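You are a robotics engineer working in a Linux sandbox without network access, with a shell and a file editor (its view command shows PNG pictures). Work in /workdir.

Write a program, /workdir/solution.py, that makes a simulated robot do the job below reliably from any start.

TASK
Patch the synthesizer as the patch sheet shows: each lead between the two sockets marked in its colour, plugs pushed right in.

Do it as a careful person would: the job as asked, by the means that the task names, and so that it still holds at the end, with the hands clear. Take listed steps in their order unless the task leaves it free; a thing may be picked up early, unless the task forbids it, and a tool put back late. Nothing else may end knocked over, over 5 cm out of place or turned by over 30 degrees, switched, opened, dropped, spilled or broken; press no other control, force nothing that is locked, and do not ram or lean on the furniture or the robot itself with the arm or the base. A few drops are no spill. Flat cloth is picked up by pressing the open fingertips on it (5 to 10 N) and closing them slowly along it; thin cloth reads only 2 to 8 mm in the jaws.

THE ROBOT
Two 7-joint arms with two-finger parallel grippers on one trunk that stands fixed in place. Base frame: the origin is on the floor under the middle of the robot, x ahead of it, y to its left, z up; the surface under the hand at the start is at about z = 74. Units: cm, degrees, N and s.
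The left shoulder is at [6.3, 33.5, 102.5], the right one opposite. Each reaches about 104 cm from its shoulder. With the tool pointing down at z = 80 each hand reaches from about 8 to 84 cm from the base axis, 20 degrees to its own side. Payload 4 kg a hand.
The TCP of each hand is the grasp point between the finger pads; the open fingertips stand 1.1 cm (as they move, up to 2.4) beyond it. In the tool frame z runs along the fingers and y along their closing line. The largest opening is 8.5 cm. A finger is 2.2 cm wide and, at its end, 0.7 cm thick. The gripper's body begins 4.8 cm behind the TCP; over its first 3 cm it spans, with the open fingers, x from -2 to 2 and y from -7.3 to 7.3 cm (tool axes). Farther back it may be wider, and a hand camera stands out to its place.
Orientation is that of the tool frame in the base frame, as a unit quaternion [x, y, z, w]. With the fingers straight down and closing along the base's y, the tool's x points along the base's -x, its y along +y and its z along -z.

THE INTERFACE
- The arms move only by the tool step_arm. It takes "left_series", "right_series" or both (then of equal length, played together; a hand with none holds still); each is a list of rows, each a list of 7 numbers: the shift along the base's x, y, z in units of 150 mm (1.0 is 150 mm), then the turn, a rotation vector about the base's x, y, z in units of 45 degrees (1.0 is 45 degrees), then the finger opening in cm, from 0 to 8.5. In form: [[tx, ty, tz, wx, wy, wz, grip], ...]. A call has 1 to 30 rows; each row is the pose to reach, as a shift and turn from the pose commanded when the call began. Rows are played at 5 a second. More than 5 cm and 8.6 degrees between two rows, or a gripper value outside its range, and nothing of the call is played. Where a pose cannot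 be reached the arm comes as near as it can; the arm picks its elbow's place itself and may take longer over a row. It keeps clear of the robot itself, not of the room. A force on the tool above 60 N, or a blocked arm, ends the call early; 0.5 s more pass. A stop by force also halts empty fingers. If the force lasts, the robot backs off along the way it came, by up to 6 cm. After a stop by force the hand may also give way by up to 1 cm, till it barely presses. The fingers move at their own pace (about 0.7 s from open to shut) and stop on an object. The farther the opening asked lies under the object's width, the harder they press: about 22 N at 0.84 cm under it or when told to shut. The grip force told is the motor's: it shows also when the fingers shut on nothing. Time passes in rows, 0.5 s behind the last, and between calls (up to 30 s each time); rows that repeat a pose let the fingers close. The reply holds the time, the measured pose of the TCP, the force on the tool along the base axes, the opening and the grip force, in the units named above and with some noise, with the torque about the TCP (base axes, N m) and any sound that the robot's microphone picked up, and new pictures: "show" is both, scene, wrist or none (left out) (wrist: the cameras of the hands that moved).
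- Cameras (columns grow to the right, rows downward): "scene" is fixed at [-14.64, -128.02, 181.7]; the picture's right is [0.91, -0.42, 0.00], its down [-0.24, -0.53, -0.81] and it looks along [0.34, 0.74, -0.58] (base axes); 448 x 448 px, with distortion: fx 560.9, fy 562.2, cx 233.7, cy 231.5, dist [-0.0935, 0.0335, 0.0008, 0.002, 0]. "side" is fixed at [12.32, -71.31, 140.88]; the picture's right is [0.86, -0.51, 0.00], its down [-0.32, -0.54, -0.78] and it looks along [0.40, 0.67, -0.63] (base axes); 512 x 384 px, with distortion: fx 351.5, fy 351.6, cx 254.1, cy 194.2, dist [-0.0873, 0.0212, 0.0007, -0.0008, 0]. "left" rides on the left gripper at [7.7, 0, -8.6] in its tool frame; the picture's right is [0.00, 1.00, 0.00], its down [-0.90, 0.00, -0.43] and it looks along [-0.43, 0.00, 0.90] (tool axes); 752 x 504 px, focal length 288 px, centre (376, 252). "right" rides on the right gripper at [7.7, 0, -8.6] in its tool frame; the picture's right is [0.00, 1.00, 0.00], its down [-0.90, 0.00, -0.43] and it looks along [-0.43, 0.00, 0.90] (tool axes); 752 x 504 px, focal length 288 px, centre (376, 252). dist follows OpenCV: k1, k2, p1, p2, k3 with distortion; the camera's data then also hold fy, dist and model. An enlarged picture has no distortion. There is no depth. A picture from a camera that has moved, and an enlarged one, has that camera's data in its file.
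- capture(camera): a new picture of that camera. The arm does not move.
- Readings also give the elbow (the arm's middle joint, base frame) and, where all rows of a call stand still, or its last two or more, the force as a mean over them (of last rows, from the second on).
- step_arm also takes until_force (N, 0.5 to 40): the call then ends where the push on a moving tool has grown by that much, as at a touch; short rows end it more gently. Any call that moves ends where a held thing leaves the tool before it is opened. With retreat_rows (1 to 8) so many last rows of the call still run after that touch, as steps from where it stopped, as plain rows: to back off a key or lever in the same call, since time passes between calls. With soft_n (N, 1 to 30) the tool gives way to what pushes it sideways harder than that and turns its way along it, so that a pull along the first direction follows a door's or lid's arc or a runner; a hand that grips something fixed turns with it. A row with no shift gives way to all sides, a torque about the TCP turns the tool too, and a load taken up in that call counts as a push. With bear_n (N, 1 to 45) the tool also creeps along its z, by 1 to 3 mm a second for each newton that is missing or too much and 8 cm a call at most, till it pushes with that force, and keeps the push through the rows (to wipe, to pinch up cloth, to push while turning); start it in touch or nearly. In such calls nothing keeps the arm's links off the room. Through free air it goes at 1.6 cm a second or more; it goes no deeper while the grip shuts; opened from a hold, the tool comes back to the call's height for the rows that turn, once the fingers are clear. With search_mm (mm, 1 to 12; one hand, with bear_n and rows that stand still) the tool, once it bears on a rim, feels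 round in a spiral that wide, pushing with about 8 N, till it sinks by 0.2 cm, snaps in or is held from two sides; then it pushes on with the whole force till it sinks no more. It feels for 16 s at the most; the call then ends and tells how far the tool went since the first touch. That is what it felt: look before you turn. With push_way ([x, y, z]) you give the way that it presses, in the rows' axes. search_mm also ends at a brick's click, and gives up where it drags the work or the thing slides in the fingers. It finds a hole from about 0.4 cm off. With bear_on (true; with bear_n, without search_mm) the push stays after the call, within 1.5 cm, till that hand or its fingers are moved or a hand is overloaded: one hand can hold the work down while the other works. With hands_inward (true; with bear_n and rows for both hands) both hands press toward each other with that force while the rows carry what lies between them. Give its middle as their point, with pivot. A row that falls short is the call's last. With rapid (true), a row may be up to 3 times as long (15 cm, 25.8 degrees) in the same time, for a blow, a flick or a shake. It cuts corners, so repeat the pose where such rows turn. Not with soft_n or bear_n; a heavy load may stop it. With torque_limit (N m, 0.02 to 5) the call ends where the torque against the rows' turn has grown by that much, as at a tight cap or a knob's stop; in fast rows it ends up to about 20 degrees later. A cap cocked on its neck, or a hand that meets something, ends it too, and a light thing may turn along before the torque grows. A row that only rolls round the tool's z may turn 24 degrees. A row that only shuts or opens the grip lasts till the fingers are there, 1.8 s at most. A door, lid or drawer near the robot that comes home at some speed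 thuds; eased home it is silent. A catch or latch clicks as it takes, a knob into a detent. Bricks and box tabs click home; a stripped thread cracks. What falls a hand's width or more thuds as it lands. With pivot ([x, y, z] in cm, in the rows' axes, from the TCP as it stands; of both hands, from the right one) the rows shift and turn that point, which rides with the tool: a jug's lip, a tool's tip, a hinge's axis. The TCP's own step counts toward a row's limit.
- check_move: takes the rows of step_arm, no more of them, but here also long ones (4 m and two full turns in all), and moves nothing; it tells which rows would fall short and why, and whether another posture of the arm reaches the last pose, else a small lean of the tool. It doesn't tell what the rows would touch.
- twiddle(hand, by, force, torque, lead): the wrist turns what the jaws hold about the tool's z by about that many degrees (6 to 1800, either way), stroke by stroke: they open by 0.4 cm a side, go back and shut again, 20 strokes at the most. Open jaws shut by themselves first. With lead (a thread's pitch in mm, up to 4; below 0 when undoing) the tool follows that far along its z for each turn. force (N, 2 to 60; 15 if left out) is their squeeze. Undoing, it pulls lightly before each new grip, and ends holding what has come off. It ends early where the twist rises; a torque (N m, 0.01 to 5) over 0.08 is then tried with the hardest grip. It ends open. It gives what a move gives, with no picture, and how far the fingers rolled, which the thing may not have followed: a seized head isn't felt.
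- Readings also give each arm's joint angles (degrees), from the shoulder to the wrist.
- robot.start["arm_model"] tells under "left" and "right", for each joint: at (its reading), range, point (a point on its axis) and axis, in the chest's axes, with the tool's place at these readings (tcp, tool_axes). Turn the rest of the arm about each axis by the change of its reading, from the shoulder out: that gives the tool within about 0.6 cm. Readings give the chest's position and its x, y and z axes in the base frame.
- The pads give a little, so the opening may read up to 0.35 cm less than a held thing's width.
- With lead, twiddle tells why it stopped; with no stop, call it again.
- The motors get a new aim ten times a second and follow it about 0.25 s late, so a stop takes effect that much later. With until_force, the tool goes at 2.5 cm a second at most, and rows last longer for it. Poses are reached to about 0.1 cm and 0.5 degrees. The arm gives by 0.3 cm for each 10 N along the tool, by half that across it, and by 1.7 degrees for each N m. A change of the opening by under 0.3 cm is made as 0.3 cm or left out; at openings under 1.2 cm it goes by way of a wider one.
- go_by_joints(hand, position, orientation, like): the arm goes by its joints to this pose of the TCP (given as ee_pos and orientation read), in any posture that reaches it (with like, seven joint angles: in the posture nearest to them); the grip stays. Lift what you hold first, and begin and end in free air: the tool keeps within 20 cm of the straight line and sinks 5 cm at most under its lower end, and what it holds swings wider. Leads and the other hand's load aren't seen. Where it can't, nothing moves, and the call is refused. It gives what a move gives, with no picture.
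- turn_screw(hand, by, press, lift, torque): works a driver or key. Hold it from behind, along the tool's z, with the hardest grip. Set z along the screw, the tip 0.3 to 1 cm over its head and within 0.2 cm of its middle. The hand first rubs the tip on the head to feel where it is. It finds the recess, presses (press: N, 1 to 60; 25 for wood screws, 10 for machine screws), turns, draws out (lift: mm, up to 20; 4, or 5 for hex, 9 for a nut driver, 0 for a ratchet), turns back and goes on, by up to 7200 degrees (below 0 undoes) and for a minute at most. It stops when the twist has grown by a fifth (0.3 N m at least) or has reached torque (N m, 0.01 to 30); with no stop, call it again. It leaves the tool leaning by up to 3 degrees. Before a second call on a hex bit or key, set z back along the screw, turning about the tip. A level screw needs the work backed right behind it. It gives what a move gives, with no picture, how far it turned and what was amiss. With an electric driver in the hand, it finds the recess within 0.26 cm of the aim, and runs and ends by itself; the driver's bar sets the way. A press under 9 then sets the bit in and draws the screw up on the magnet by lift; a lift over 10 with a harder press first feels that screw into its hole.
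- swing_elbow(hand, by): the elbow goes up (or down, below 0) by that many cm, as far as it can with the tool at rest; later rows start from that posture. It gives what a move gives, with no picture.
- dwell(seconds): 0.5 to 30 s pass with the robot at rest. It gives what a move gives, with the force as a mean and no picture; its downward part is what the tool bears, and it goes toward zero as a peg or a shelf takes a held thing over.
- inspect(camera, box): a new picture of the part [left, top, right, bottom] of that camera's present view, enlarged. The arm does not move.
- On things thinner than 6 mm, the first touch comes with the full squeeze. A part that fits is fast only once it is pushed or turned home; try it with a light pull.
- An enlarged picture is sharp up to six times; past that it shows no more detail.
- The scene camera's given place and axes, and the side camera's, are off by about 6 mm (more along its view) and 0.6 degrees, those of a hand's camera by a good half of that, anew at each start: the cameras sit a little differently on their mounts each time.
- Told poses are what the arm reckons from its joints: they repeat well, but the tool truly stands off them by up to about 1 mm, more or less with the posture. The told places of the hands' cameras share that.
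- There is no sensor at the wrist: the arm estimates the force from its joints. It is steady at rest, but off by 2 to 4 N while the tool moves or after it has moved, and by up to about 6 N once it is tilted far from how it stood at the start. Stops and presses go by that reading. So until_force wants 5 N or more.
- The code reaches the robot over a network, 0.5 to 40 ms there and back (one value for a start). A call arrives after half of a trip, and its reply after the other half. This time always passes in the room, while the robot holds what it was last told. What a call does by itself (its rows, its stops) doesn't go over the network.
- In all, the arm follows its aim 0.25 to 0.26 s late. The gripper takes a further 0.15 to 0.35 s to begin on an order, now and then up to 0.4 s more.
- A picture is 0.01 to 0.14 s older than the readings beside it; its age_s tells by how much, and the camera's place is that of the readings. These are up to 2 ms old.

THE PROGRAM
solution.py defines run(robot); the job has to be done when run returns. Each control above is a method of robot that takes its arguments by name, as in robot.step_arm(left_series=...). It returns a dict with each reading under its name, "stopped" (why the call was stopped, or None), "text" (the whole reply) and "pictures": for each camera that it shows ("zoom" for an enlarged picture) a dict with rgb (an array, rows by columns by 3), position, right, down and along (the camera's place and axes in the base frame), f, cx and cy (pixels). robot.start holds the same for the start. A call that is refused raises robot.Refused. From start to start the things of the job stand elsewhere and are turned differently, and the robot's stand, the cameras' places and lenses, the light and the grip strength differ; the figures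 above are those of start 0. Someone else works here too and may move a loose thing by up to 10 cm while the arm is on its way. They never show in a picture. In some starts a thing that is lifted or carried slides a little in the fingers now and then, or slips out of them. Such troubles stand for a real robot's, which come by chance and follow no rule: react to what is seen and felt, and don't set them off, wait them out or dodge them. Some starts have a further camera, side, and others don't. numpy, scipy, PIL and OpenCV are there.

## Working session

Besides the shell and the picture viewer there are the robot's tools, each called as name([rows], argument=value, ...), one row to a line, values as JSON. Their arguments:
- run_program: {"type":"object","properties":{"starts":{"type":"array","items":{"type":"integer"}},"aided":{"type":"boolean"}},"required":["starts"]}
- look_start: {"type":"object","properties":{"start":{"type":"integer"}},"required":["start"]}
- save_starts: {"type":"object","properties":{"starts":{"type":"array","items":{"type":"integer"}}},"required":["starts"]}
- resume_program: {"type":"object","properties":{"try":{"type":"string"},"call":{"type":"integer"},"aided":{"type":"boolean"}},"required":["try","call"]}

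Start 0 reads:
time_s: 0.0
left_ee_pos: [54.28, 2.3, 108.61]
left_orientation: [0.0, 1.0, 0.0, 0.0]
left_ft_force: [0.0, 0.0, 0.0]
left_torque: [0.0, 0.0, 0.0]
left_gripper_width: 8.51
left_grip_force: 0.0
left_joint angles: [29.1, 38.7, -8.5, 44.1, 5.3, 97.5, 144.9]
left_elbow: [29.22, 20.7, 135.4]
right_ee_pos: [48.18, -40.55, 103.16]
right_orientation: [-0.001, 1.0, 0.0, 0.001]
right_ft_force: [0.0, 0.0, 0.0]
right_torque: [0.0, 0.0, 0.0]
right_gripper_width: 8.51
right_grip_force: 0.0
right_joint angles: [34.6, 27.6, 69.4, 90.0, -26.1, 80.6, -143.0]
right_elbow: [23.01, -22.41, 139.5]
chest position: [-0.01, -0.0, 102.47]
chest axes: [[1.0, 0.0004, 0.0], [-0.0004, 1.0, 0.0], [0.0, 0.0, 1.0]]
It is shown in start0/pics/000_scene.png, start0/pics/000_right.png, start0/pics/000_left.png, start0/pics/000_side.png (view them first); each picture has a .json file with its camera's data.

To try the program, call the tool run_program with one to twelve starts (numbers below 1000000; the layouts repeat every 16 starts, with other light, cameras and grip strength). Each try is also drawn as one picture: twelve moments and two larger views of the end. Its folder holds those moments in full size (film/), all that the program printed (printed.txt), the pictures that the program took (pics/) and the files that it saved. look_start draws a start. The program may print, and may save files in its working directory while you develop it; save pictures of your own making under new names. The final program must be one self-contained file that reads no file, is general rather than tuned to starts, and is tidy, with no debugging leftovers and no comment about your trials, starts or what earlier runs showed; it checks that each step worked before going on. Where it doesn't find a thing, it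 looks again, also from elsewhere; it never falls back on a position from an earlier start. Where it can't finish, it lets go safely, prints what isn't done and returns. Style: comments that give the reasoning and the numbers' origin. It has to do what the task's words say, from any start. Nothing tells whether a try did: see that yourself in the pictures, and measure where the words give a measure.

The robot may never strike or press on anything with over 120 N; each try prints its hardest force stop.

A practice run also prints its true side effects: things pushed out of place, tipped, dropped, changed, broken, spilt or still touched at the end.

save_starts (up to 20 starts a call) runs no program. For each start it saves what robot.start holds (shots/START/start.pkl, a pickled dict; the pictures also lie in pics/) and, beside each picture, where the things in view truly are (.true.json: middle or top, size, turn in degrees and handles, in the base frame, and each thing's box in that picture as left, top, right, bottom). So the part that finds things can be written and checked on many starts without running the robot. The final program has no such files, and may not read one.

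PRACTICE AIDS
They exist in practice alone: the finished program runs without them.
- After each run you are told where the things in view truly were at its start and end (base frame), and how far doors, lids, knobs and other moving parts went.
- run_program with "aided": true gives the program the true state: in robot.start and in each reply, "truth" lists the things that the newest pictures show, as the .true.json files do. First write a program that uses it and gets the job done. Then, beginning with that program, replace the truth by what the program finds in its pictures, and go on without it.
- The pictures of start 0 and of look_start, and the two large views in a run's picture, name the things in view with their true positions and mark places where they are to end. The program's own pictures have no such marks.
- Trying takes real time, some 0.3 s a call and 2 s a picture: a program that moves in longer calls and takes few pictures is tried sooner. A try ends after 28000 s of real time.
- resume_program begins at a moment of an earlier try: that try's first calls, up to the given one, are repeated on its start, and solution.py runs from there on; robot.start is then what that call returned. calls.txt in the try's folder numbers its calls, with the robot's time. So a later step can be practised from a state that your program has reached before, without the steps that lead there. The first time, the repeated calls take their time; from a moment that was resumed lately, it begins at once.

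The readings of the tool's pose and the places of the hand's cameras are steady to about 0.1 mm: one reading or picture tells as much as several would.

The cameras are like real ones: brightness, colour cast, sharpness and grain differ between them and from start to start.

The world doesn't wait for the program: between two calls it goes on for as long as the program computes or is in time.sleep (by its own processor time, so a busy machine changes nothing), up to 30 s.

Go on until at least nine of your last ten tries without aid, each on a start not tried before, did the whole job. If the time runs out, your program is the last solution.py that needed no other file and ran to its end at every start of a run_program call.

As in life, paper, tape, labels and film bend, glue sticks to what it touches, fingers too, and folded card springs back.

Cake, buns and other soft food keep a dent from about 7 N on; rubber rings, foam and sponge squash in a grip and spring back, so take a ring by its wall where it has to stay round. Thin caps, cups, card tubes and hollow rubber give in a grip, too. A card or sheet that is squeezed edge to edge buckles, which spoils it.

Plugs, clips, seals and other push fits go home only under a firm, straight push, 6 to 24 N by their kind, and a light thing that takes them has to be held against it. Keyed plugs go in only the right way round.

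```bash
cd /workdir; ls -laR . | head -50; cat start0/pics/*.json; nproc; free -g; python3 --version
```

```text
.:
total 16
drwxr-xr-x  4 agent agent 4096 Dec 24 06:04 .
drwxr-xr-x 22 root  root  4096 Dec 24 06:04 ..
drwxr-xr-x  2 agent agent 4096 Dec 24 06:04 pics
drwxr-xr-x  3 agent agent 4096 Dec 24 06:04 start0

./pics:
total 8
drwxr-xr-x 2 agent agent 4096 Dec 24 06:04 .
drwxr-xr-x 4 agent agent 4096 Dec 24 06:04 ..

./start0:
total 12
drwxr-xr-x 3 agent agent 4096 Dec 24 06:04 .
drwxr-xr-x 4 agent agent 4096 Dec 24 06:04 ..
drwxr-xr-x 2 agent agent 4096 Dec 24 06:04 pics

./start0/pics:
total 1588
drwxr-xr-x 2 agent agent   4096 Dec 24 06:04 .
drwxr-xr-x 3 agent agent   4096 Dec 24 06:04 ..
-rw-r--r-- 1 agent agent    191 Jan  1  1970 000_left.json
-rw-r--r-- 1 agent agent 536669 Jan  1  1970 000_left.png
-rw-r--r-- 1 agent agent    192 Jan  1  1970 000_right.json
-rw-r--r-- 1 agent agent 470218 Jan  1  1970 000_right.png
-rw-r--r-- 1 agent agent    273 Jan  1  1970 000_scene.json
-rw-r--r-- 1 agent agent 293792 Jan  1  1970 000_scene.png
-rw-r--r-- 1 agent agent    276 Jan  1  1970 000_side.json
-rw-r--r-- 1 agent agent 293092 Jan  1  1970 000_side.png
{"position": [46.54, 2.32, 117.13], "right": [-0.001, 1.0, 0.0004], "down": [0.9021, 0.0008, 0.4314], "along": [0.4314, 0.0009, -0.9021], "f": 288.0, "cx": 376.0, "cy": 252.0, "age_s": 0.052}{"position": [40.51, -40.56, 111.7], "right": [-0.0021, 1.0, 0.0001], "down": [0.9015, 0.0019, 0.4327], "along": [0.4327, 0.001, -0.9015], "f": 288.0, "cx": 376.0, "cy": 252.0, "age_s": 0.023}{"position": [-14.64, -128.02, 181.7], "right": [0.9092, -0.4163, 0.0], "down": [-0.2419, -0.5283, -0.8138], "along": [0.3388, 0.74, -0.5811], "f": 560.9, "cx": 233.7, "cy": 231.5, "fy": 562.2, "dist": [-0.0935, 0.0335, 0.0008, 0.002, 0],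 "model": "radial", "age_s": 0.103}{"position": [12.32, -71.31, 140.88], "right": [0.8578, -0.5139, 0.0], "down": [-0.3233, -0.5397, -0.7773], "along": [0.3995, 0.6668, -0.6292], "f": 351.5, "cx": 254.1, "cy": 194.2, "fy": 351.6, "dist": [-0.0873, 0.0212, 0.0007, -0.0008, 0], "model": "radial", "age_s": 0.099}2
               total        used        free      shared  buff/cache   available
Mem:               3           0           3           0           0           3
Swap:              0           0           0
Python 3.13.15
```

View /workdir/start0/pics/000_scene.png

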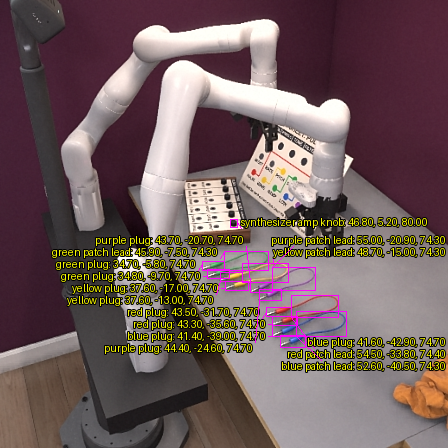

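View /workdir/start0/pics/000_right.png

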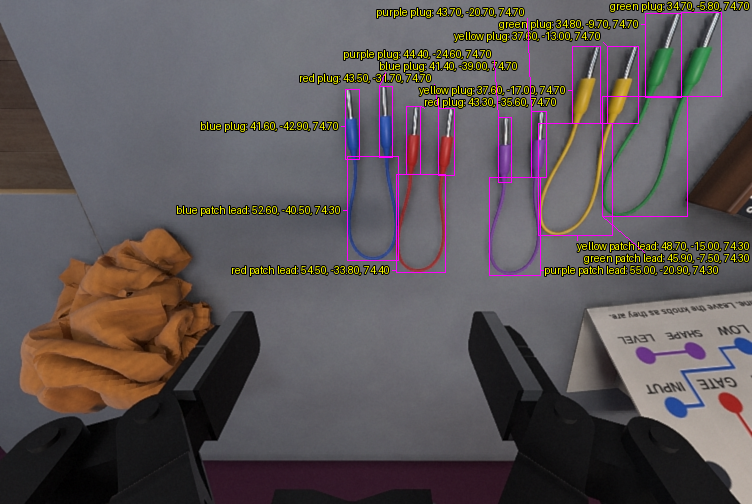

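View /workdir/start0/pics/000_left.png

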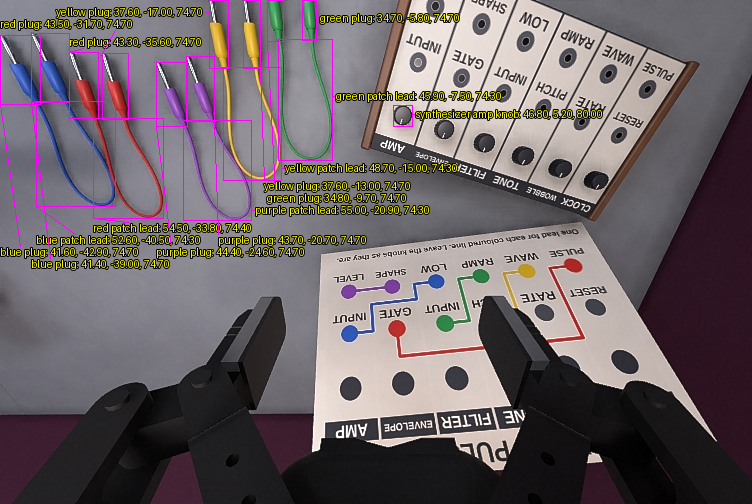

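View /workdir/start0/pics/000_side.png

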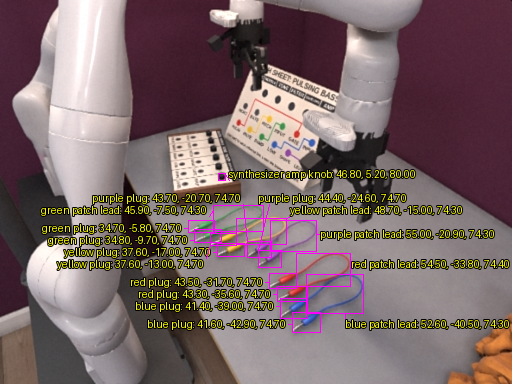

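save_starts(starts=[0,1,2,3,4,5,6,7,8,9,10,11,12,13,14,15])

```text
shots/0: start.pkl, pics/000_scene.true.json, pics/000_right.true.json, pics/000_left.true.json, pics/000_side.true.json
shots/1: start.pkl, pics/000_scene.true.json, pics/000_right.true.json, pics/000_left.true.json, pics/000_side.true.json
shots/2: start.pkl, pics/000_scene.true.json, pics/000_right.true.json, pics/000_left.true.json, pics/000_side.true.json
shots/3: start.pkl, pics/000_scene.true.json, pics/000_right.true.json, pics/000_left.true.json, pics/000_side.true.json
shots/4: start.pkl, pics/000_scene.true.json, pics/000_right.true.json, pics/000_left.true.json, pics/000_side.true.json
shots/5: start.pkl, pics/000_scene.true.json, pics/000_right.true.json, pics/000_left.true.json, pics/000_side.true.json
shots/6: start.pkl, pics/000_scene.true.json, pics/000_right.true.json, pics/000_left.true.json, pics/000_side.true.json
shots/7: start.pkl, pics/000_scene.true.json, pics/000_right.true.json, pics/000_left.true.json, pics/000_side.true.json
shots/8: start.pkl, pics/000_scene.true.json, pics/000_right.true.json, pics/000_left.true.json, pics/000_side.true.json
shots/9: start.pkl, pics/000_scene.true.json, pics/000_right.true.json, pics/000_left.true.json, pics/000_side.true.json
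shots/10: start.pkl, pics/000_scene.true.json, pics/000_right.true.json, pics/000_left.true.json, pics/000_side.true.json
shots/11: start.pkl, pics/000_scene.true.json, pics/000_right.true.json, pics/000_left.true.json, pics/000_side.true.json
shots/12: start.pkl, pics/000_scene.true.json, pics/000_right.true.json, pics/000_left.true.json, pics/000_side.true.json
shots/13: start.pkl, pics/000_scene.true.json, pics/000_right.true.json, pics/000_left.true.json, pics/000_side.true.json
shots/14: start.pkl, pics/000_scene.true.json, pics/000_right.true.json, pics/000_left.true.json, pics/000_side.true.json
shots/15: start.pkl, pics/000_scene.true.json, pics/000_right.true.json, pics/000_left.true.json, pics/000_side.true.json
```

```bash
cd /workdir; ls -R shots/0; cat shots/0/pics/000_left.true.json; echo; cat shots/0/pics/000_scene.true.json; echo; python3 -c "
import pickle, numpy as np
d=pickle.load(open('shots/0/start.pkl','rb'))
for k,v in d.items():
    if k=='pictures':
        for c,p in v.items(): print(c,{a:(b.shape if hasattr(b,'shape') and b.ndim>1 else b) for a,b in p.items()})
    else: print(k,repr(v))
"; pip list 2>/dev/null
```

```text
shots/0:
pics
start.pkl

shots/0/pics:
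000_left.json
000_left.png
000_left.true.json
000_right.json
000_right.png
000_right.true.json
000_scene.json
000_scene.png
000_scene.true.json
000_side.json
000_side.png
000_side.true.json
{"time_s": 0.0, "things": [{"name": "red patch lead", "centre": [54.5, -33.8, 74.4], "corners": [[46.8, -35.7, 74.7], [60.1, -36.0, 74.2], [60.5, -32.1, 74.2], [47.0, -31.8, 74.7]], "top_z": 74.7, "box": [93, 118, 163, 218]}, {"name": "red plug", "centre": [43.3, -35.6, 74.7], "size": [1.4, 1.4, 7.4], "yaw": -92.0, "tilt": 90, "foot_top_z": [74.0, 75.4], "box": [69, 52, 98, 118]}, {"name": "red plug", "centre": [43.5, -31.7, 74.7], "size": [1.4, 1.4, 7.4], "yaw": 88.0, "tilt": 90, "foot_top_z": [74.0, 75.4], "box": [102, 53, 128, 119]}, {"name": "yellow patch lead", "centre": [48.7, -15.0, 74.3], "corners": [[41.1, -13.0, 74.7], [41.1, -17.0, 74.7], [54.2, -17.1, 74.2], [54.2, -12.8, 74.2]], "top_z": 74.7, "box": [223, 67, 281, 180]}, {"name": "yellow plug", "centre": [37.6, -17.0, 74.7], "size": [1.4, 1.4, 7.4], "yaw": -90.0, "tilt": 90, "foot_top_z": [74.0, 75.4], "box": [209, 0, 228, 68]}, {"name": "yellow plug", "centre": [37.6, -13.0, 74.7], "size": [1.4, 1.4, 7.4], "yaw": 90.0, "tilt": 90, "foot_top_z": [74.0, 75.4], "box": [243, 0, 260, 68]}, {"name": "green patch lead", "centre": [45.9, -7.5, 74.3], "corners": [[38.2, -5.7, 74.7], [38.3, -9.7, 74.7], [51.8, -9.1, 74.2], [51.4, -5.2, 74.2]], "top_z": 74.7, "box": [278, 39, 332, 160]}, {"name": "green plug", "centre": [34.8, -9.7, 74.7], "size": [1.4, 1.4, 7.4], "yaw": -89.0, "tilt": 90, "foot_top_z": [74.0, 75.4], "box": [267, 0, 283, 41]}, {"name": "green plug", "centre": [34.7, -5.8, 74.7], "size": [1.4, 1.4, 7.4], "yaw": 92.0, "tilt": 90, "foot_top_z": [74.0, 75.4], "box": [302, 0, 316, 40]}, {"name": "blue patch lead", "centre":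 [52.6, -40.5, 74.3], "corners": [[44.8, -38.7, 74.7], [45.1, -42.7, 74.7], [58.6, -42.1, 74.2], [58.4, -38.5, 74.2]], "top_z": 74.7, "box": [36, 101, 115, 206]}, {"name": "blue plug", "centre": [41.6, -42.9, 74.7], "size": [1.4, 1.4, 7.4], "yaw": -86.0, "tilt": 90, "foot_top_z": [74.0, 75.4], "box": [0, 35, 40, 104]}, {"name": "blue plug", "centre": [41.4, -39.0, 74.7], "size": [1.4, 1.4, 7.4], "yaw": 94.0, "tilt": 90, "foot_top_z": [74.0, 75.4], "box": [31, 33, 69, 102]}, {"name": "purple patch lead", "centre": [55.0, -20.9, 74.3], "corners": [[47.2, -20.1, 74.7], [47.8, -24.0, 74.7], [60.8, -22.1, 74.2], [60.2, -17.9, 74.2]], "top_z": 74.7, "box": [183, 120, 251, 220]}, {"name": "purple plug", "centre": [44.4, -24.6, 74.7], "size": [1.4, 1.4, 7.4], "yaw": -81.0, "tilt": 90, "foot_top_z": [74.0, 75.4], "box": [156, 62, 187, 126]}, {"name": "purple plug", "centre": [43.7, -20.7, 74.7], "size": [1.4, 1.4, 7.4], "yaw": 99.0, "tilt": 90, "foot_top_z": [74.0, 75.4], "box": [186, 56, 214, 121]}, {"name": "synthesizer amp knob", "centre": [46.8, 5.2, 80.0], "handles": [[46.8, 5.2, 80.2]], "moves": "turns", "axis": [0.0, 0.0, -1.0], "pivot": [46.8, 5.2, 79.2], "now": 135.0, "shut_open": [0.0, 270.0], "box": [393, 105, 412, 126]}]}
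{"time_s": 0.0, "things": [{"name": "red patch lead", "centre": [54.5, -33.8, 74.4], "corners": [[46.8, -35.7, 74.7], [60.1, -36.0, 74.2], [60.5, -32.1, 74.2], [47.0, -31.8, 74.7]], "top_z": 74.7, "box": [291, 295, 338, 317]}, {"name": "red plug", "centre": [43.3, -35.6, 74.7], "size": [1.4, 1.4, 7.4], "yaw": -92.0, "tilt": 90, "foot_top_z": [74.0, 75.4], "box": [272, 316, 297, 325]}, {"name": "red plug", "centre": [43.5, -31.7, 74.7], "size": [1.4, 1.4, 7.4], "yaw": 88.0, "tilt": 90, "foot_top_z": [74.0, 75.4], "box": [266, 307, 291, 316]}, {"name": "yellow patch lead", "centre": [48.7, -15.0, 74.3], "corners": [[41.1, -13.0, 74.7], [41.1, -17.0, 74.7], [54.2, -17.1, 74.2], [54.2, -12.8, 74.2]], "top_z": 74.7, "box": [242, 263, 288, 282]}, {"name": "yellow plug", "centre": [37.6, -17.0, 74.7], "size": [1.4, 1.4, 7.4], "yaw": -90.0, "tilt": 90, "foot_top_z": [74.0, 75.4], "box": [225, 281, 248, 290]}, {"name": "yellow plug", "centre": [37.6, -13.0, 74.7], "size": [1.4, 1.4, 7.4], "yaw": 90.0, "tilt": 90, "foot_top_z": [74.0, 75.4], "box": [220, 272, 242, 281]}, {"name": "green patch lead", "centre": [45.9, -7.5, 74.3], "corners": [[38.2, -5.7, 74.7], [38.3, -9.7, 74.7], [51.8, -9.1, 74.2], [51.4, -5.2, 74.2]], "top_z": 74.7, "box": [224, 251, 268, 270]}, {"name": "green plug", "centre": [34.8, -9.7, 74.7], "size": [1.4, 1.4, 7.4], "yaw": -89.0, "tilt": 90, "foot_top_z": [74.0, 75.4], "box": [207, 269, 229, 278]}, {"name": "green plug", "centre": [34.7, -5.8, 74.7], "size": [1.4, 1.4, 7.4], "yaw": 92.0, "tilt": 90, "foot_top_z": [74.0, 75.4], "box": [202, 261, 224, 270]}, {"name": "blue patch lead", "centre": [52.6, -40.5, 74.3], "corners": [[44.8, -38.7, 74.7], [45.1, -42.7, 74.7], [58.6, -42.1, 74.2], [58.4, -38.5, 74.2]], "top_z": 74.7, "box": [296, 311, 346, 336]}, {"name":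 "blue plug", "centre": [41.6, -42.9, 74.7], "size": [1.4, 1.4, 7.4], "yaw": -86.0, "tilt": 90, "foot_top_z": [74.0, 75.4], "box": [280, 335, 305, 347]}, {"name": "blue plug", "centre": [41.4, -39.0, 74.7], "size": [1.4, 1.4, 7.4], "yaw": 94.0, "tilt": 90, "foot_top_z": [74.0, 75.4], "box": [272, 325, 296, 336]}, {"name": "purple patch lead", "centre": [55.0, -20.9, 74.3], "corners": [[47.2, -20.1, 74.7], [47.8, -24.0, 74.7], [60.8, -22.1, 74.2], [60.2, -17.9, 74.2]], "top_z": 74.7, "box": [272, 267, 315, 290]}, {"name": "purple plug", "centre": [44.4, -24.6, 74.7], "size": [1.4, 1.4, 7.4], "yaw": -81.0, "tilt": 90, "foot_top_z": [74.0, 75.4], "box": [259, 289, 281, 300]}, {"name": "purple plug", "centre": [43.7, -20.7, 74.7], "size": [1.4, 1.4, 7.4], "yaw": 99.0, "tilt": 90, "foot_top_z": [74.0, 75.4], "box": [250, 282, 272, 292]}, {"name": "synthesizer amp knob", "centre": [46.8, 5.2, 80.0], "handles": [[46.8, 5.2, 80.2]], "moves": "turns", "axis": [0.0, 0.0, -1.0], "pivot": [46.8, 5.2, 79.2], "now": 135.0, "shut_open": [0.0, 270.0], "box": [230, 219, 237, 227]}]}
stopped None
text 'time_s: 0.0\nleft_ee_pos: [54.28, 2.3, 108.61]\nleft_orientation: [0.0, 1.0, 0.0, 0.0]\nleft_ft_force: [0.0, 0.0, 0.0]\nleft_torque: [0.0, 0.0, 0.0]\nleft_gripper_width: 8.51\nleft_grip_force: 0.0\nleft_joint angles: [29.1, 38.7, -8.5, 44.1, 5.3, 97.5, 144.9]\nleft_elbow: [29.22, 20.7, 135.4]\nright_ee_pos: [48.18, -40.55, 103.16]\nright_orientation: [-0.001, 1.0, 0.0, 0.001]\nright_ft_force: [0.0, 0.0, 0.0]\nright_torque: [0.0, 0.0, 0.0]\nright_gripper_width: 8.51\nright_grip_force: 0.0\nright_joint angles: [34.6, 27.6, 69.4, 90.0, -26.1, 80.6, -143.0]\nright_elbow: [23.01, -22.41, 139.5]\nchest position: [-0.01, -0.0, 102.47]\nchest axes: [[1.0, 0.0004, 0.0], [-0.0004, 1.0, 0.0], [0.0, 0.0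, 1.0]]'
time_s 0.0
left_ee_pos [54.28, 2.3, 108.61]
left_orientation [0.0, 1.0, 0.0, 0.0]
left_ft_force [0.0, 0.0, 0.0]
left_torque [0.0, 0.0, 0.0]
left_gripper_width 8.51
left_grip_force 0.0
left_joint angles [29.1, 38.7, -8.5, 44.1, 5.3, 97.5, 144.9]
left_elbow [29.22, 20.7, 135.4]
right_ee_pos [48.18, -40.55, 103.16]
right_orientation [-0.001, 1.0, 0.0, 0.001]
right_ft_force [0.0, 0.0, 0.0]
right_torque [0.0, 0.0, 0.0]
right_gripper_width 8.51
right_grip_force 0.0
right_joint angles [34.6, 27.6, 69.4, 90.0, -26.1, 80.6, -143.0]
right_elbow [23.01, -22.41, 139.5]
chest position [-0.01, -0.0, 102.47]
chest axes [[1.0, 0.0004, 0.0], [-0.0004, 1.0, 0.0], [0.0, 0.0, 1.0]]
scene {'position': array([ -14.64, -128.02,  181.7 ]), 'right': array([ 0.9092, -0.4163,  0.    ]), 'down': array([-0.2419, -0.5283, -0.8138]), 'along': array([ 0.3388,  0.74  , -0.5811]), 'f': 560.9, 'cx': 233.7, 'cy': 231.5, 'fy': 562.2, 'dist': array([-0.0935,  0.0335,  0.0008,  0.002 ,  0.    ]), 'model': 'radial', 'age_s': 0.103, 'rgb': (448, 448, 3)}
right {'position': array([ 40.51, -40.56, 111.7 ]), 'right': array([-2.1e-03,  1.0e+00,  1.0e-04]), 'down': array([0.9015, 0.0019, 0.4327]), 'along': array([ 0.4327,  0.001 , -0.9015]), 'f': 288.0, 'cx': 376.0, 'cy': 252.0, 'age_s': 0.023, 'rgb': (504, 752, 3)}
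left {'position': array([ 46.54,   2.32, 117.13]), 'right': array([-1.e-03,  1.e+00,  4.e-04]), 'down': array([9.021e-01, 8.000e-04, 4.314e-01]), 'along': array([ 4.314e-01,  9.000e-04, -9.021e-01]), 'f': 288.0, 'cx': 376.0, 'cy': 252.0, 'age_s': 0.052, 'rgb': (504, 752, 3)}
side {'position': array([ 12.32, -71.31, 140.88]), 'right': array([ 0.8578, -0.5139,  0.    ]), 'down': array([-0.3233, -0.5397, -0.7773]), 'along': array([ 0.3995,  0.6668, -0.6292]), 'f': 351.5, 'cx': 254.1, 'cy': 194.2, 'fy': 351.6, 'dist': array([-0.0873,  0.0212,  0.0007, -0.0008,  0.    ]), 'model': 'radial', 'age_s': 0.099, 'rgb': (384, 512, 3)}
arm_model {'left': {'at': [29.11, 38.66, -8.47, 44.13, 5.32, 97.5, 144.94], 'range': [[-175.0, 175.0], [-126.0, 126.0], [-175.0, 175.0], [2.0, 145.0], [-175.0, 175.0], [-117.0, 117.0], [-175.0, 175.0]], 'point': [[6.0, 33.0, -12.84], [6.26, 33.47, 0.0], [18.05, 27.63, 16.43], [29.17, 20.73, 32.91], [45.71, 8.34, 35.69], [54.3, 2.3, 37.07], [54.29, 2.28, 20.32]], 'axis': [[0.0, 0.0, -1.0], [0.4864, 0.8737, 0.0], [0.5458, -0.3039, 0.7809], [0.5817, 0.8082, -0.0921], [0.8117, -0.5694, 0.1303], [0.5743, 0.8187, -0.0002], [-0.0003, 0.0, -1.0]], 'slides': [False, False, False, False, False, False, False], 'tcp': [54.28, 2.28, 6.12], 'tool_axes': [[-1.0, -0.0002, 0.0003], [-0.0002, 1.0, 0.0], [-0.0003, 0.0, -1.0]]}, 'right': {'at': [34.64, 27.59, 69.45, 89.98, -26.09, 80.59, -142.96], 'range': [[-175.0, 175.0], [-126.0, 126.0], [-175.0, 175.0], [2.0, 145.0], [-175.0, 175.0], [-117.0, 117.0], [-175.0, 175.0]], 'point': [[6.0, -33.0, -12.84], [6.31, -33.44, 0.0], [14.69, -28.43, 18.65], [23.01, -22.4, 37.01], [39.75, -34.29, 33.35], [48.11, -40.56, 31.63], [48.14, -40.56, 14.89]], 'axis': [[0.0, 0.0, 1.0], [-0.5684, 0.8228, 0.0], [-0.3811, -0.2633, -0.8863], [0.4832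, 0.7605, -0.4337], [-0.7883, 0.5935, 0.1623], [0.6015, 0.7989, 0.0003], [-0.0011, 0.0005, 1.0]], 'slides': [False, False, False, False, False, False, False], 'tcp': [48.16, -40.56, 0.68], 'tool_axes': [[-1.0, -0.0012, -0.0011], [-0.0012, 1.0, -0.0005], [0.0011, -0.0005, -1.0]]}}
```

```bash
cd /workdir; mkdir -p tmp; cat > tmp/mont.py <<'E'
import pickle, numpy as np, cv2, json
for cam in ['left','right','scene']:
    ims=[]
    for s in range(16):
        d=pickle.load(open(f'shots/{s}/start.pkl','rb'))
        im=d['pictures'][cam]['rgb'][:,:,::-1].copy()
        cv2.putText(im,str(s),(10,30),0,1,(0,255,255),2)
        ims.append(im)
    if cam=='scene':
        cv2.imwrite(f'tmp/m_{cam}.png',np.vstack([np.hstack(ims[i*4:i*4+4]) for i in range(4)]))
    else:
        for h in range(2):
            cv2.imwrite(f'tmp/m_{cam}{h}.png',np.vstack([np.hstack(ims[h*8+i*2:h*8+i*2+2]) for i in range(4)]))
for s in range(16):
    d=pickle.load(open(f'shots/{s}/start.pkl','rb'))
    print(s,list(d['pictures']),d['left_ee_pos'],d['right_ee_pos'],d['chest position'],d['left_joint angles'],d['right_joint angles'])
    th={}
    for c in d['pictures']:
        for t in json.load(open(f'shots/{s}/pics/000_{c}.true.json'))['things']:
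            th[(t['name'],tuple(t['centre']))]=t
    print('   ',[(k[0],k[1],t.get('yaw')) for k,t in th.items() if 'lead' not in k[0]])
E
python3 tmp/mont.py
```

```text
0 ['scene', 'right', 'left', 'side'] [54.28, 2.3, 108.61] [48.18, -40.55, 103.16] [-0.01, -0.0, 102.47] [29.1, 38.7, -8.5, 44.1, 5.3, 97.5, 144.9] [34.6, 27.6, 69.4, 90.0, -26.1, 80.6, -143.0]
    [('red plug', (43.3, -35.6, 74.7), -92.0), ('red plug', (43.5, -31.7, 74.7), 88.0), ('yellow plug', (37.6, -17.0, 74.7), -90.0), ('yellow plug', (37.6, -13.0, 74.7), 90.0), ('green plug', (34.8, -9.7, 74.7), -89.0), ('green plug', (34.7, -5.8, 74.7), 92.0), ('blue plug', (41.6, -42.9, 74.7), -86.0), ('blue plug', (41.4, -39.0, 74.7), 94.0), ('purple plug', (44.4, -24.6, 74.7), -81.0), ('purple plug', (43.7, -20.7, 74.7), 99.0), ('synthesizer amp knob', (46.8, 5.2, 80.0), None)]
1 ['scene', 'right', 'left', 'side'] [53.14, 11.28, 99.97] [47.3, -41.14, 105.35] [-0.0, -0.0, 102.47] [7.9, 34.0, -30.2, 72.8, 16.7, 77.5, 142.7] [33.0, 23.7, 65.9, 88.2, -21.8, 82.2, -146.0]
    [('red plug', (38.8, -30.1, 74.7), -104.0), ('red plug', (39.8, -26.2, 74.7), 77.0), ('yellow plug', (32.6, -12.0, 74.7), -90.0), ('yellow plug', (32.6, -8.0, 74.7), 90.0), ('green plug', (39.2, -0.6, 74.7), -74.0), ('green plug', (38.1, 3.2, 74.7), 106.0), ('blue plug', (37.9, -38.0, 74.7), -92.0), ('blue plug', (38.0, -34.0, 74.7), 88.0), ('purple plug', (32.6, -18.8, 74.7), -90.0), ('purple plug', (32.6, -14.8, 74.7), 90.0), ('synthesizer amp knob', (46.8, 12.0, 80.0), None)]
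2 ['scene', 'right', 'left', 'side'] [54.34, 0.78, 108.79] [46.77, -41.79, 102.79] [-0.01, -0.01, 102.48] [31.7, 40.2, -5.2, 40.6, 3.4, 99.2, 144.8] [25.0, 20.3, 52.3, 92.3, -16.5, 75.5, -150.2]
    [('red plug', (42.3, -35.4, 74.7), -84.0), ('red plug', (41.8, -31.5, 74.7), 97.0), ('yellow plug', (37.6, -17.0, 74.7), -90.0), ('yellow plug', (37.6, -13.0, 74.7), 90.0), ('green plug', (34.4, -10.0, 74.7), -90.0), ('green plug', (34.3, -6.0, 74.7), 91.0), ('blue plug', (38.5, -43.5, 74.7), -89.0), ('blue plug', (38.4, -39.5, 74.7), 91.0), ('purple plug', (35.9, -24.3, 74.7), -96.0), ('purple plug', (36.3, -20.3, 74.7), 85.0), ('synthesizer amp knob', (44.5, 5.6, 80.0), None)]
3 ['scene', 'right', 'left', 'side'] [44.26, 12.44, 103.82] [47.89, -25.8, 101.52] [-0.0, -0.01, 102.48] [2.9, 22.0, -36.7, 85.3, 13.3, 77.1, 139.4] [-35.0, 38.5, -78.5, 89.6, 37.8, 83.2, 134.3]
    [('red plug', (33.7, -29.8, 74.7), -84.0), ('red plug', (33.3, -25.9, 74.7), 96.0), ('yellow plug', (37.6, -6.9, 74.7), -90.0), ('yellow plug', (37.6, -3.0, 74.7), -90.0), ('green plug', (46.9, -4.9, 74.7), -91.0), ('green plug', (46.9, -1.0, 74.7), 90.0), ('blue plug', (42.6, -33.4, 74.7), -90.0), ('blue plug', (42.7, -29.7, 74.7), 93.0), ('purple plug', (37.6, -13.8, 74.7), -90.0), ('purple plug', (37.6, -9.8, 74.7), 90.0), ('synthesizer amp knob', (51.7, 17.3, 80.0), None)]
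4 ['scene', 'right', 'left', 'side'] [44.51, 11.57, 103.57] [47.07, -27.23, 103.39] [0.0, 0.01, 102.48] [3.7, 23.1, -37.5, 84.5, 14.2, 77.2, 137.9] [-38.7, 37.7, -82.2, 89.1, 37.5, 85.9, 135.4]
    [('red plug', (38.4, -31.0, 74.7), -85.0), ('red plug', (38.0, -27.1, 74.7), 96.0), ('yellow plug', (37.6, -12.0, 74.7), -90.0), ('yellow plug', (37.6, -8.0, 74.7), 90.0), ('green plug', (37.5, -1.2, 74.7), -95.0), ('green plug', (37.8, 2.8, 74.7), 86.0), ('blue plug', (42.6, -38.4, 74.7), -90.0), ('blue plug', (42.6, -34.4, 74.7), 90.0), ('purple plug', (37.4, -18.9, 74.7), -88.0), ('purple plug', (37.3, -15.0, 74.7), 92.0), ('synthesizer amp knob', (44.1, 11.0, 80.0), None)]
5 ['scene', 'right', 'left', 'side'] [42.28, 18.06, 108.01] [49.4, -22.63, 104.84] [-0.0, 0.03, 102.48] [-5.1, 14.2, -35.4, 86.6, 8.3, 81.8, 149.2] [-25.4, 32.9, -66.7, 81.2, 30.0, 85.1, 139.7]
    [('red plug', (36.2, -20.5, 74.7), -100.0), ('red plug', (36.9, -16.6, 74.7), 80.0), ('yellow plug', (32.6, -2.0, 74.7), -90.0), ('yellow plug', (32.6, 2.0, 74.7), 90.0), ('green plug', (41.4, 5.8, 74.7), -76.0), ('green plug', (40.4, 9.6, 74.7), 105.0), ('blue plug', (37.6, -28.4, 74.7), -90.0), ('blue plug', (37.6, -24.4, 74.7), 90.0), ('purple plug', (32.6, -8.8, 74.7), -90.0), ('purple plug', (32.6, -4.8, 74.7), 90.0), ('synthesizer amp knob', (47.3, 23.1, 80.0), None)]
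6 ['scene', 'right', 'left', 'side'] [37.46, 3.47, 104.15] [50.61, -36.95, 102.78] [-0.01, -0.0, 102.47] [37.7, 17.8, -7.3, 86.1, 2.3, 76.3, 134.8] [30.3, 25.7, 54.4, 86.6, -21.1, 78.5, -154.4]
    [('red plug', (26.9, -30.9, 74.7), -80.0), ('red plug', (26.2, -26.9, 74.7), 100.0), ('yellow plug', (32.6, -12.0, 74.7), -90.0), ('yellow plug', (32.6, -8.0, 74.7), 90.0), ('green plug', (38.5, -4.1, 74.7), -93.0), ('green plug', (38.7, -0.2, 74.7), 88.0), ('blue plug', (39.8, -37.9, 74.7), -93.0), ('blue plug', (40.0, -33.9, 74.7), 88.0), ('purple plug', (33.0, -19.3, 74.7), -92.0), ('purple plug', (33.1, -15.4, 74.7), 89.0), ('synthesizer amp knob', (46.9, 7.4, 80.0), None)]
7 ['scene', 'right', 'left', 'side'] [49.04, 23.45, 105.81] [47.53, -26.41, 107.31] [-0.03, 0.0, 102.48] [-8.6, 21.1, -30.9, 81.4, 10.8, 80.4, 157.6] [-36.1, 34.9, -80.4, 82.2, 34.4, 90.9, 138.2]
    [('red plug', (37.7, -20.5, 74.7), -90.0), ('red plug', (37.7, -16.5, 74.7), 91.0), ('yellow plug', (32.6, -2.0, 74.7), -90.0), ('yellow plug', (32.6, 2.0, 74.7), 90.0), ('green plug', (43.2, 8.1, 74.7), -79.0), ('green plug', (42.5, 12.0, 74.7), 101.0), ('blue plug', (38.1, -27.5, 74.7), -91.0), ('blue plug', (38.1, -23.6, 74.7), 89.0), ('purple plug', (34.1, -9.5, 74.7), -90.0), ('purple plug', (34.1, -5.5, 74.7), 91.0), ('synthesizer envelope knob', (46.2, 26.4, 80.0), None)]
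8 ['scene', 'right', 'left', 'side'] [45.36, 7.44, 109.84] [49.95, -43.22, 103.44] [0.02, -0.0, 102.47] [20.5, 23.0, -20.1, 69.3, 7.7, 88.9, 140.8] [25.0, 27.8, 60.7, 85.1, -24.3, 81.2, -143.4]
    [('red plug', (43.0, -29.8, 74.7), -117.0), ('red plug', (44.5, -26.1, 74.7), 68.0), ('yellow plug', (32.6, -12.0, 74.7), -90.0), ('yellow plug', (32.6, -8.0, 74.7), 90.0), ('green plug', (31.8, -3.1, 74.7), -58.0), ('green plug', (29.8, 0.2, 74.7), 122.0), ('blue plug', (31.2, -38.8, 74.7), -65.0), ('blue plug', (29.5, -35.2, 74.7), 116.0), ('purple plug', (33.3, -19.3, 74.7), -93.0), ('purple plug', (33.4, -15.4, 74.7), 88.0), ('synthesizer amp knob', (48.5, 12.9, 80.1), None)]
9 ['scene', 'right', 'left', 'side'] [45.44, 7.09, 105.99] [55.06, -48.86, 100.14] [0.01, -0.0, 102.48] [20.6, 23.9, -20.0, 75.1, 8.1, 82.4, 139.8] [8.5, 35.1, 48.0, 75.5, -25.7, 80.4, -141.6]
    [('red plug', (39.4, -35.7, 74.7), -91.0), ('red plug', (39.4, -31.7, 74.7), 90.0), ('yellow plug', (37.6, -17.0, 74.7), -90.0), ('yellow plug', (37.6, -13.0, 74.7), 90.0), ('green plug', (49.9, -7.9, 74.7), -83.0), ('green plug', (49.4, -4.0, 74.7), 98.0), ('blue plug', (42.6, -43.4, 74.7), -90.0), ('blue plug', (42.6, -39.4, 74.7), 90.0), ('purple plug', (37.6, -23.8, 74.7), -90.0), ('purple plug', (37.6, -19.8, 74.7), 90.0), ('synthesizer amp knob', (52.4, 8.9, 80.0), None)]
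10 ['scene', 'right', 'left', 'side'] [50.33, 20.51, 104.66] [46.74, -27.71, 102.92] [0.0, 0.01, 102.48] [-10.0, 26.3, -40.9, 78.9, 17.1, 80.9, 149.4] [-40.1, 38.0, -83.0, 90.4, 37.9, 85.2, 135.4]
    [('red plug', (33.3, -20.5, 74.7), -90.0), ('red plug', (33.3, -16.5, 74.7), 91.0), ('yellow plug', (32.6, -2.0, 74.7), -90.0), ('yellow plug', (32.6, 2.0, 74.7), 90.0), ('green plug', (34.5, 5.4, 74.7), -98.0), ('green plug', (35.0, 9.3, 74.7), 82.0), ('blue plug', (38.9, -28.6, 74.7), -75.0), ('blue plug', (37.9, -24.7, 74.7), 105.0), ('purple plug', (32.6, -8.8, 74.7), -90.0), ('purple plug', (32.6, -4.8, 74.7), 90.0), ('synthesizer amp knob', (49.4, 19.9, 80.0), None)]
11 ['scene', 'right', 'left', 'side'] [37.29, 4.94, 103.68] [53.78, -49.97, 100.57] [-0.02, 0.02, 102.47] [38.3, 16.3, -4.5, 89.0, 1.3, 74.7, 136.9] [7.6, 33.7, 48.2, 77.0, -24.9, 80.0, -140.0]
    [('red plug', (49.5, -35.7, 74.7), -97.0), ('red plug', (50.0, -31.8, 74.7), 83.0), ('yellow plug', (47.6, -17.0, 74.7), -90.0), ('yellow plug', (47.6, -13.0, 74.7), 90.0), ('green plug', (60.0, -10.4, 74.7), -96.0), ('green plug', (60.4, -6.5, 74.7), 84.0), ('blue plug', (52.6, -43.4, 74.7), -90.0), ('blue plug', (52.6, -39.4, 74.7), 90.0), ('purple plug', (49.3, -24.2, 74.7), -94.0), ('purple plug', (49.5, -20.2, 74.7), 87.0), ('synthesizer amp knob', (58.2, 3.7, 80.0), None)]
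12 ['scene', 'right', 'left', 'side'] [53.55, 8.98, 102.14] [46.13, -42.43, 108.47] [-0.0, 0.0, 102.48] [12.3, 34.8, -27.7, 66.5, 15.6, 82.2, 142.2] [27.1, 18.3, 56.9, 84.8, -15.4, 85.2, -150.2]
    [('red plug', (33.5, -38.3, 74.7), -70.0), ('red plug', (32.2, -34.6, 74.7), 110.0), ('yellow plug', (37.6, -17.0, 74.7), -90.0), ('yellow plug', (37.6, -13.0, 74.7), 90.0), ('green plug', (38.1, -7.8, 74.7), -113.0), ('green plug', (39.6, -4.2, 74.7), -114.0), ('blue plug', (47.7, -42.2, 74.7), -90.0), ('blue plug', (47.7, -38.2, 74.7), 90.0), ('purple plug', (42.1, -24.2, 74.7), -85.0), ('purple plug', (41.7, -20.2, 74.7), 95.0), ('synthesizer envelope knob', (46.2, 9.2, 80.0), None)]
13 ['scene', 'right', 'left', 'side'] [44.56, 11.18, 104.51] [48.3, -38.65, 103.07] [0.0, 0.01, 102.47] [7.9, 22.0, -31.7, 82.8, 11.5, 78.4, 140.0] [35.8, 26.0, 65.9, 90.3, -24.0, 79.4, -147.5]
    [('red plug', (37.8, -30.8, 74.7), -86.0), ('red plug', (37.5, -26.8, 74.7), 95.0), ('yellow plug', (32.6, -12.0, 74.7), -90.0), ('yellow plug', (32.6, -8.0, 74.7), 90.0), ('green plug', (42.8, -4.9, 74.7), -79.0), ('green plug', (42.0, -1.0, 74.7), 101.0), ('blue plug', (38.7, -38.1, 74.7), -89.0), ('blue plug', (38.6, -34.2, 74.7), 92.0), ('purple plug', (32.6, -18.8, 74.7), -90.0), ('purple plug', (32.6, -14.8, 74.7), 90.0), ('synthesizer amp knob', (47.3, 10.1, 80.0), None)]
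14 ['scene', 'right', 'left', 'side'] [53.02, 12.12, 100.34] [44.59, -31.06, 107.66] [0.0, -0.01, 102.5] [4.2, 34.3, -35.6, 73.3, 19.6, 78.3, 141.1] [-48.5, 30.9, -83.7, 87.6, 30.7, 88.8, 145.1]
    [('red plug', (33.2, -33.3, 74.7), -59.0), ('red plug', (31.1, -30.0, 74.7), 122.0), ('yellow plug', (37.6, -12.0, 74.7), -90.0), ('yellow plug', (37.6, -8.0, 74.7), 90.0), ('green plug', (41.3, -2.5, 74.7), -82.0), ('green plug', (40.7, 1.4, 74.7), 99.0), ('blue plug', (44.5, -38.2, 74.7), -84.0), ('blue plug', (44.0, -34.3, 74.7), 97.0), ('purple plug', (37.6, -18.8, 74.7), -90.0), ('purple plug', (37.6, -14.8, 74.7), 90.0), ('synthesizer amp knob', (46.5, 12.6, 80.0), None)]
15 ['scene', 'right', 'left', 'side'] [54.1, 5.11, 109.82] [53.57, -37.6, 101.62] [-0.01, -0.0, 102.47] [22.9, 36.6, -17.6, 46.6, 10.5, 97.9, 144.3] [28.4, 31.7, 57.3, 82.1, -26.6, 80.5, -150.6]
    [('red plug', (43.7, -36.2, 74.7), -86.0), ('red plug', (43.4, -32.2, 74.7), 95.0), ('yellow plug', (37.6, -17.0, 74.7), -90.0), ('yellow plug', (37.6, -13.0, 74.7), 90.0), ('green plug', (40.2, -6.0, 74.7), -68.0), ('green plug', (38.7, -2.3, 74.7), 113.0), ('blue plug', (42.6, -43.4, 74.7), -90.0), ('blue plug', (42.6, -39.4, 74.7), 90.0), ('purple plug', (37.6, -23.8, 74.7), -90.0), ('purple plug', (37.6, -19.8, 74.7), 90.0), ('synthesizer amp knob', (54.2, 7.8, 80.1), None)]
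```

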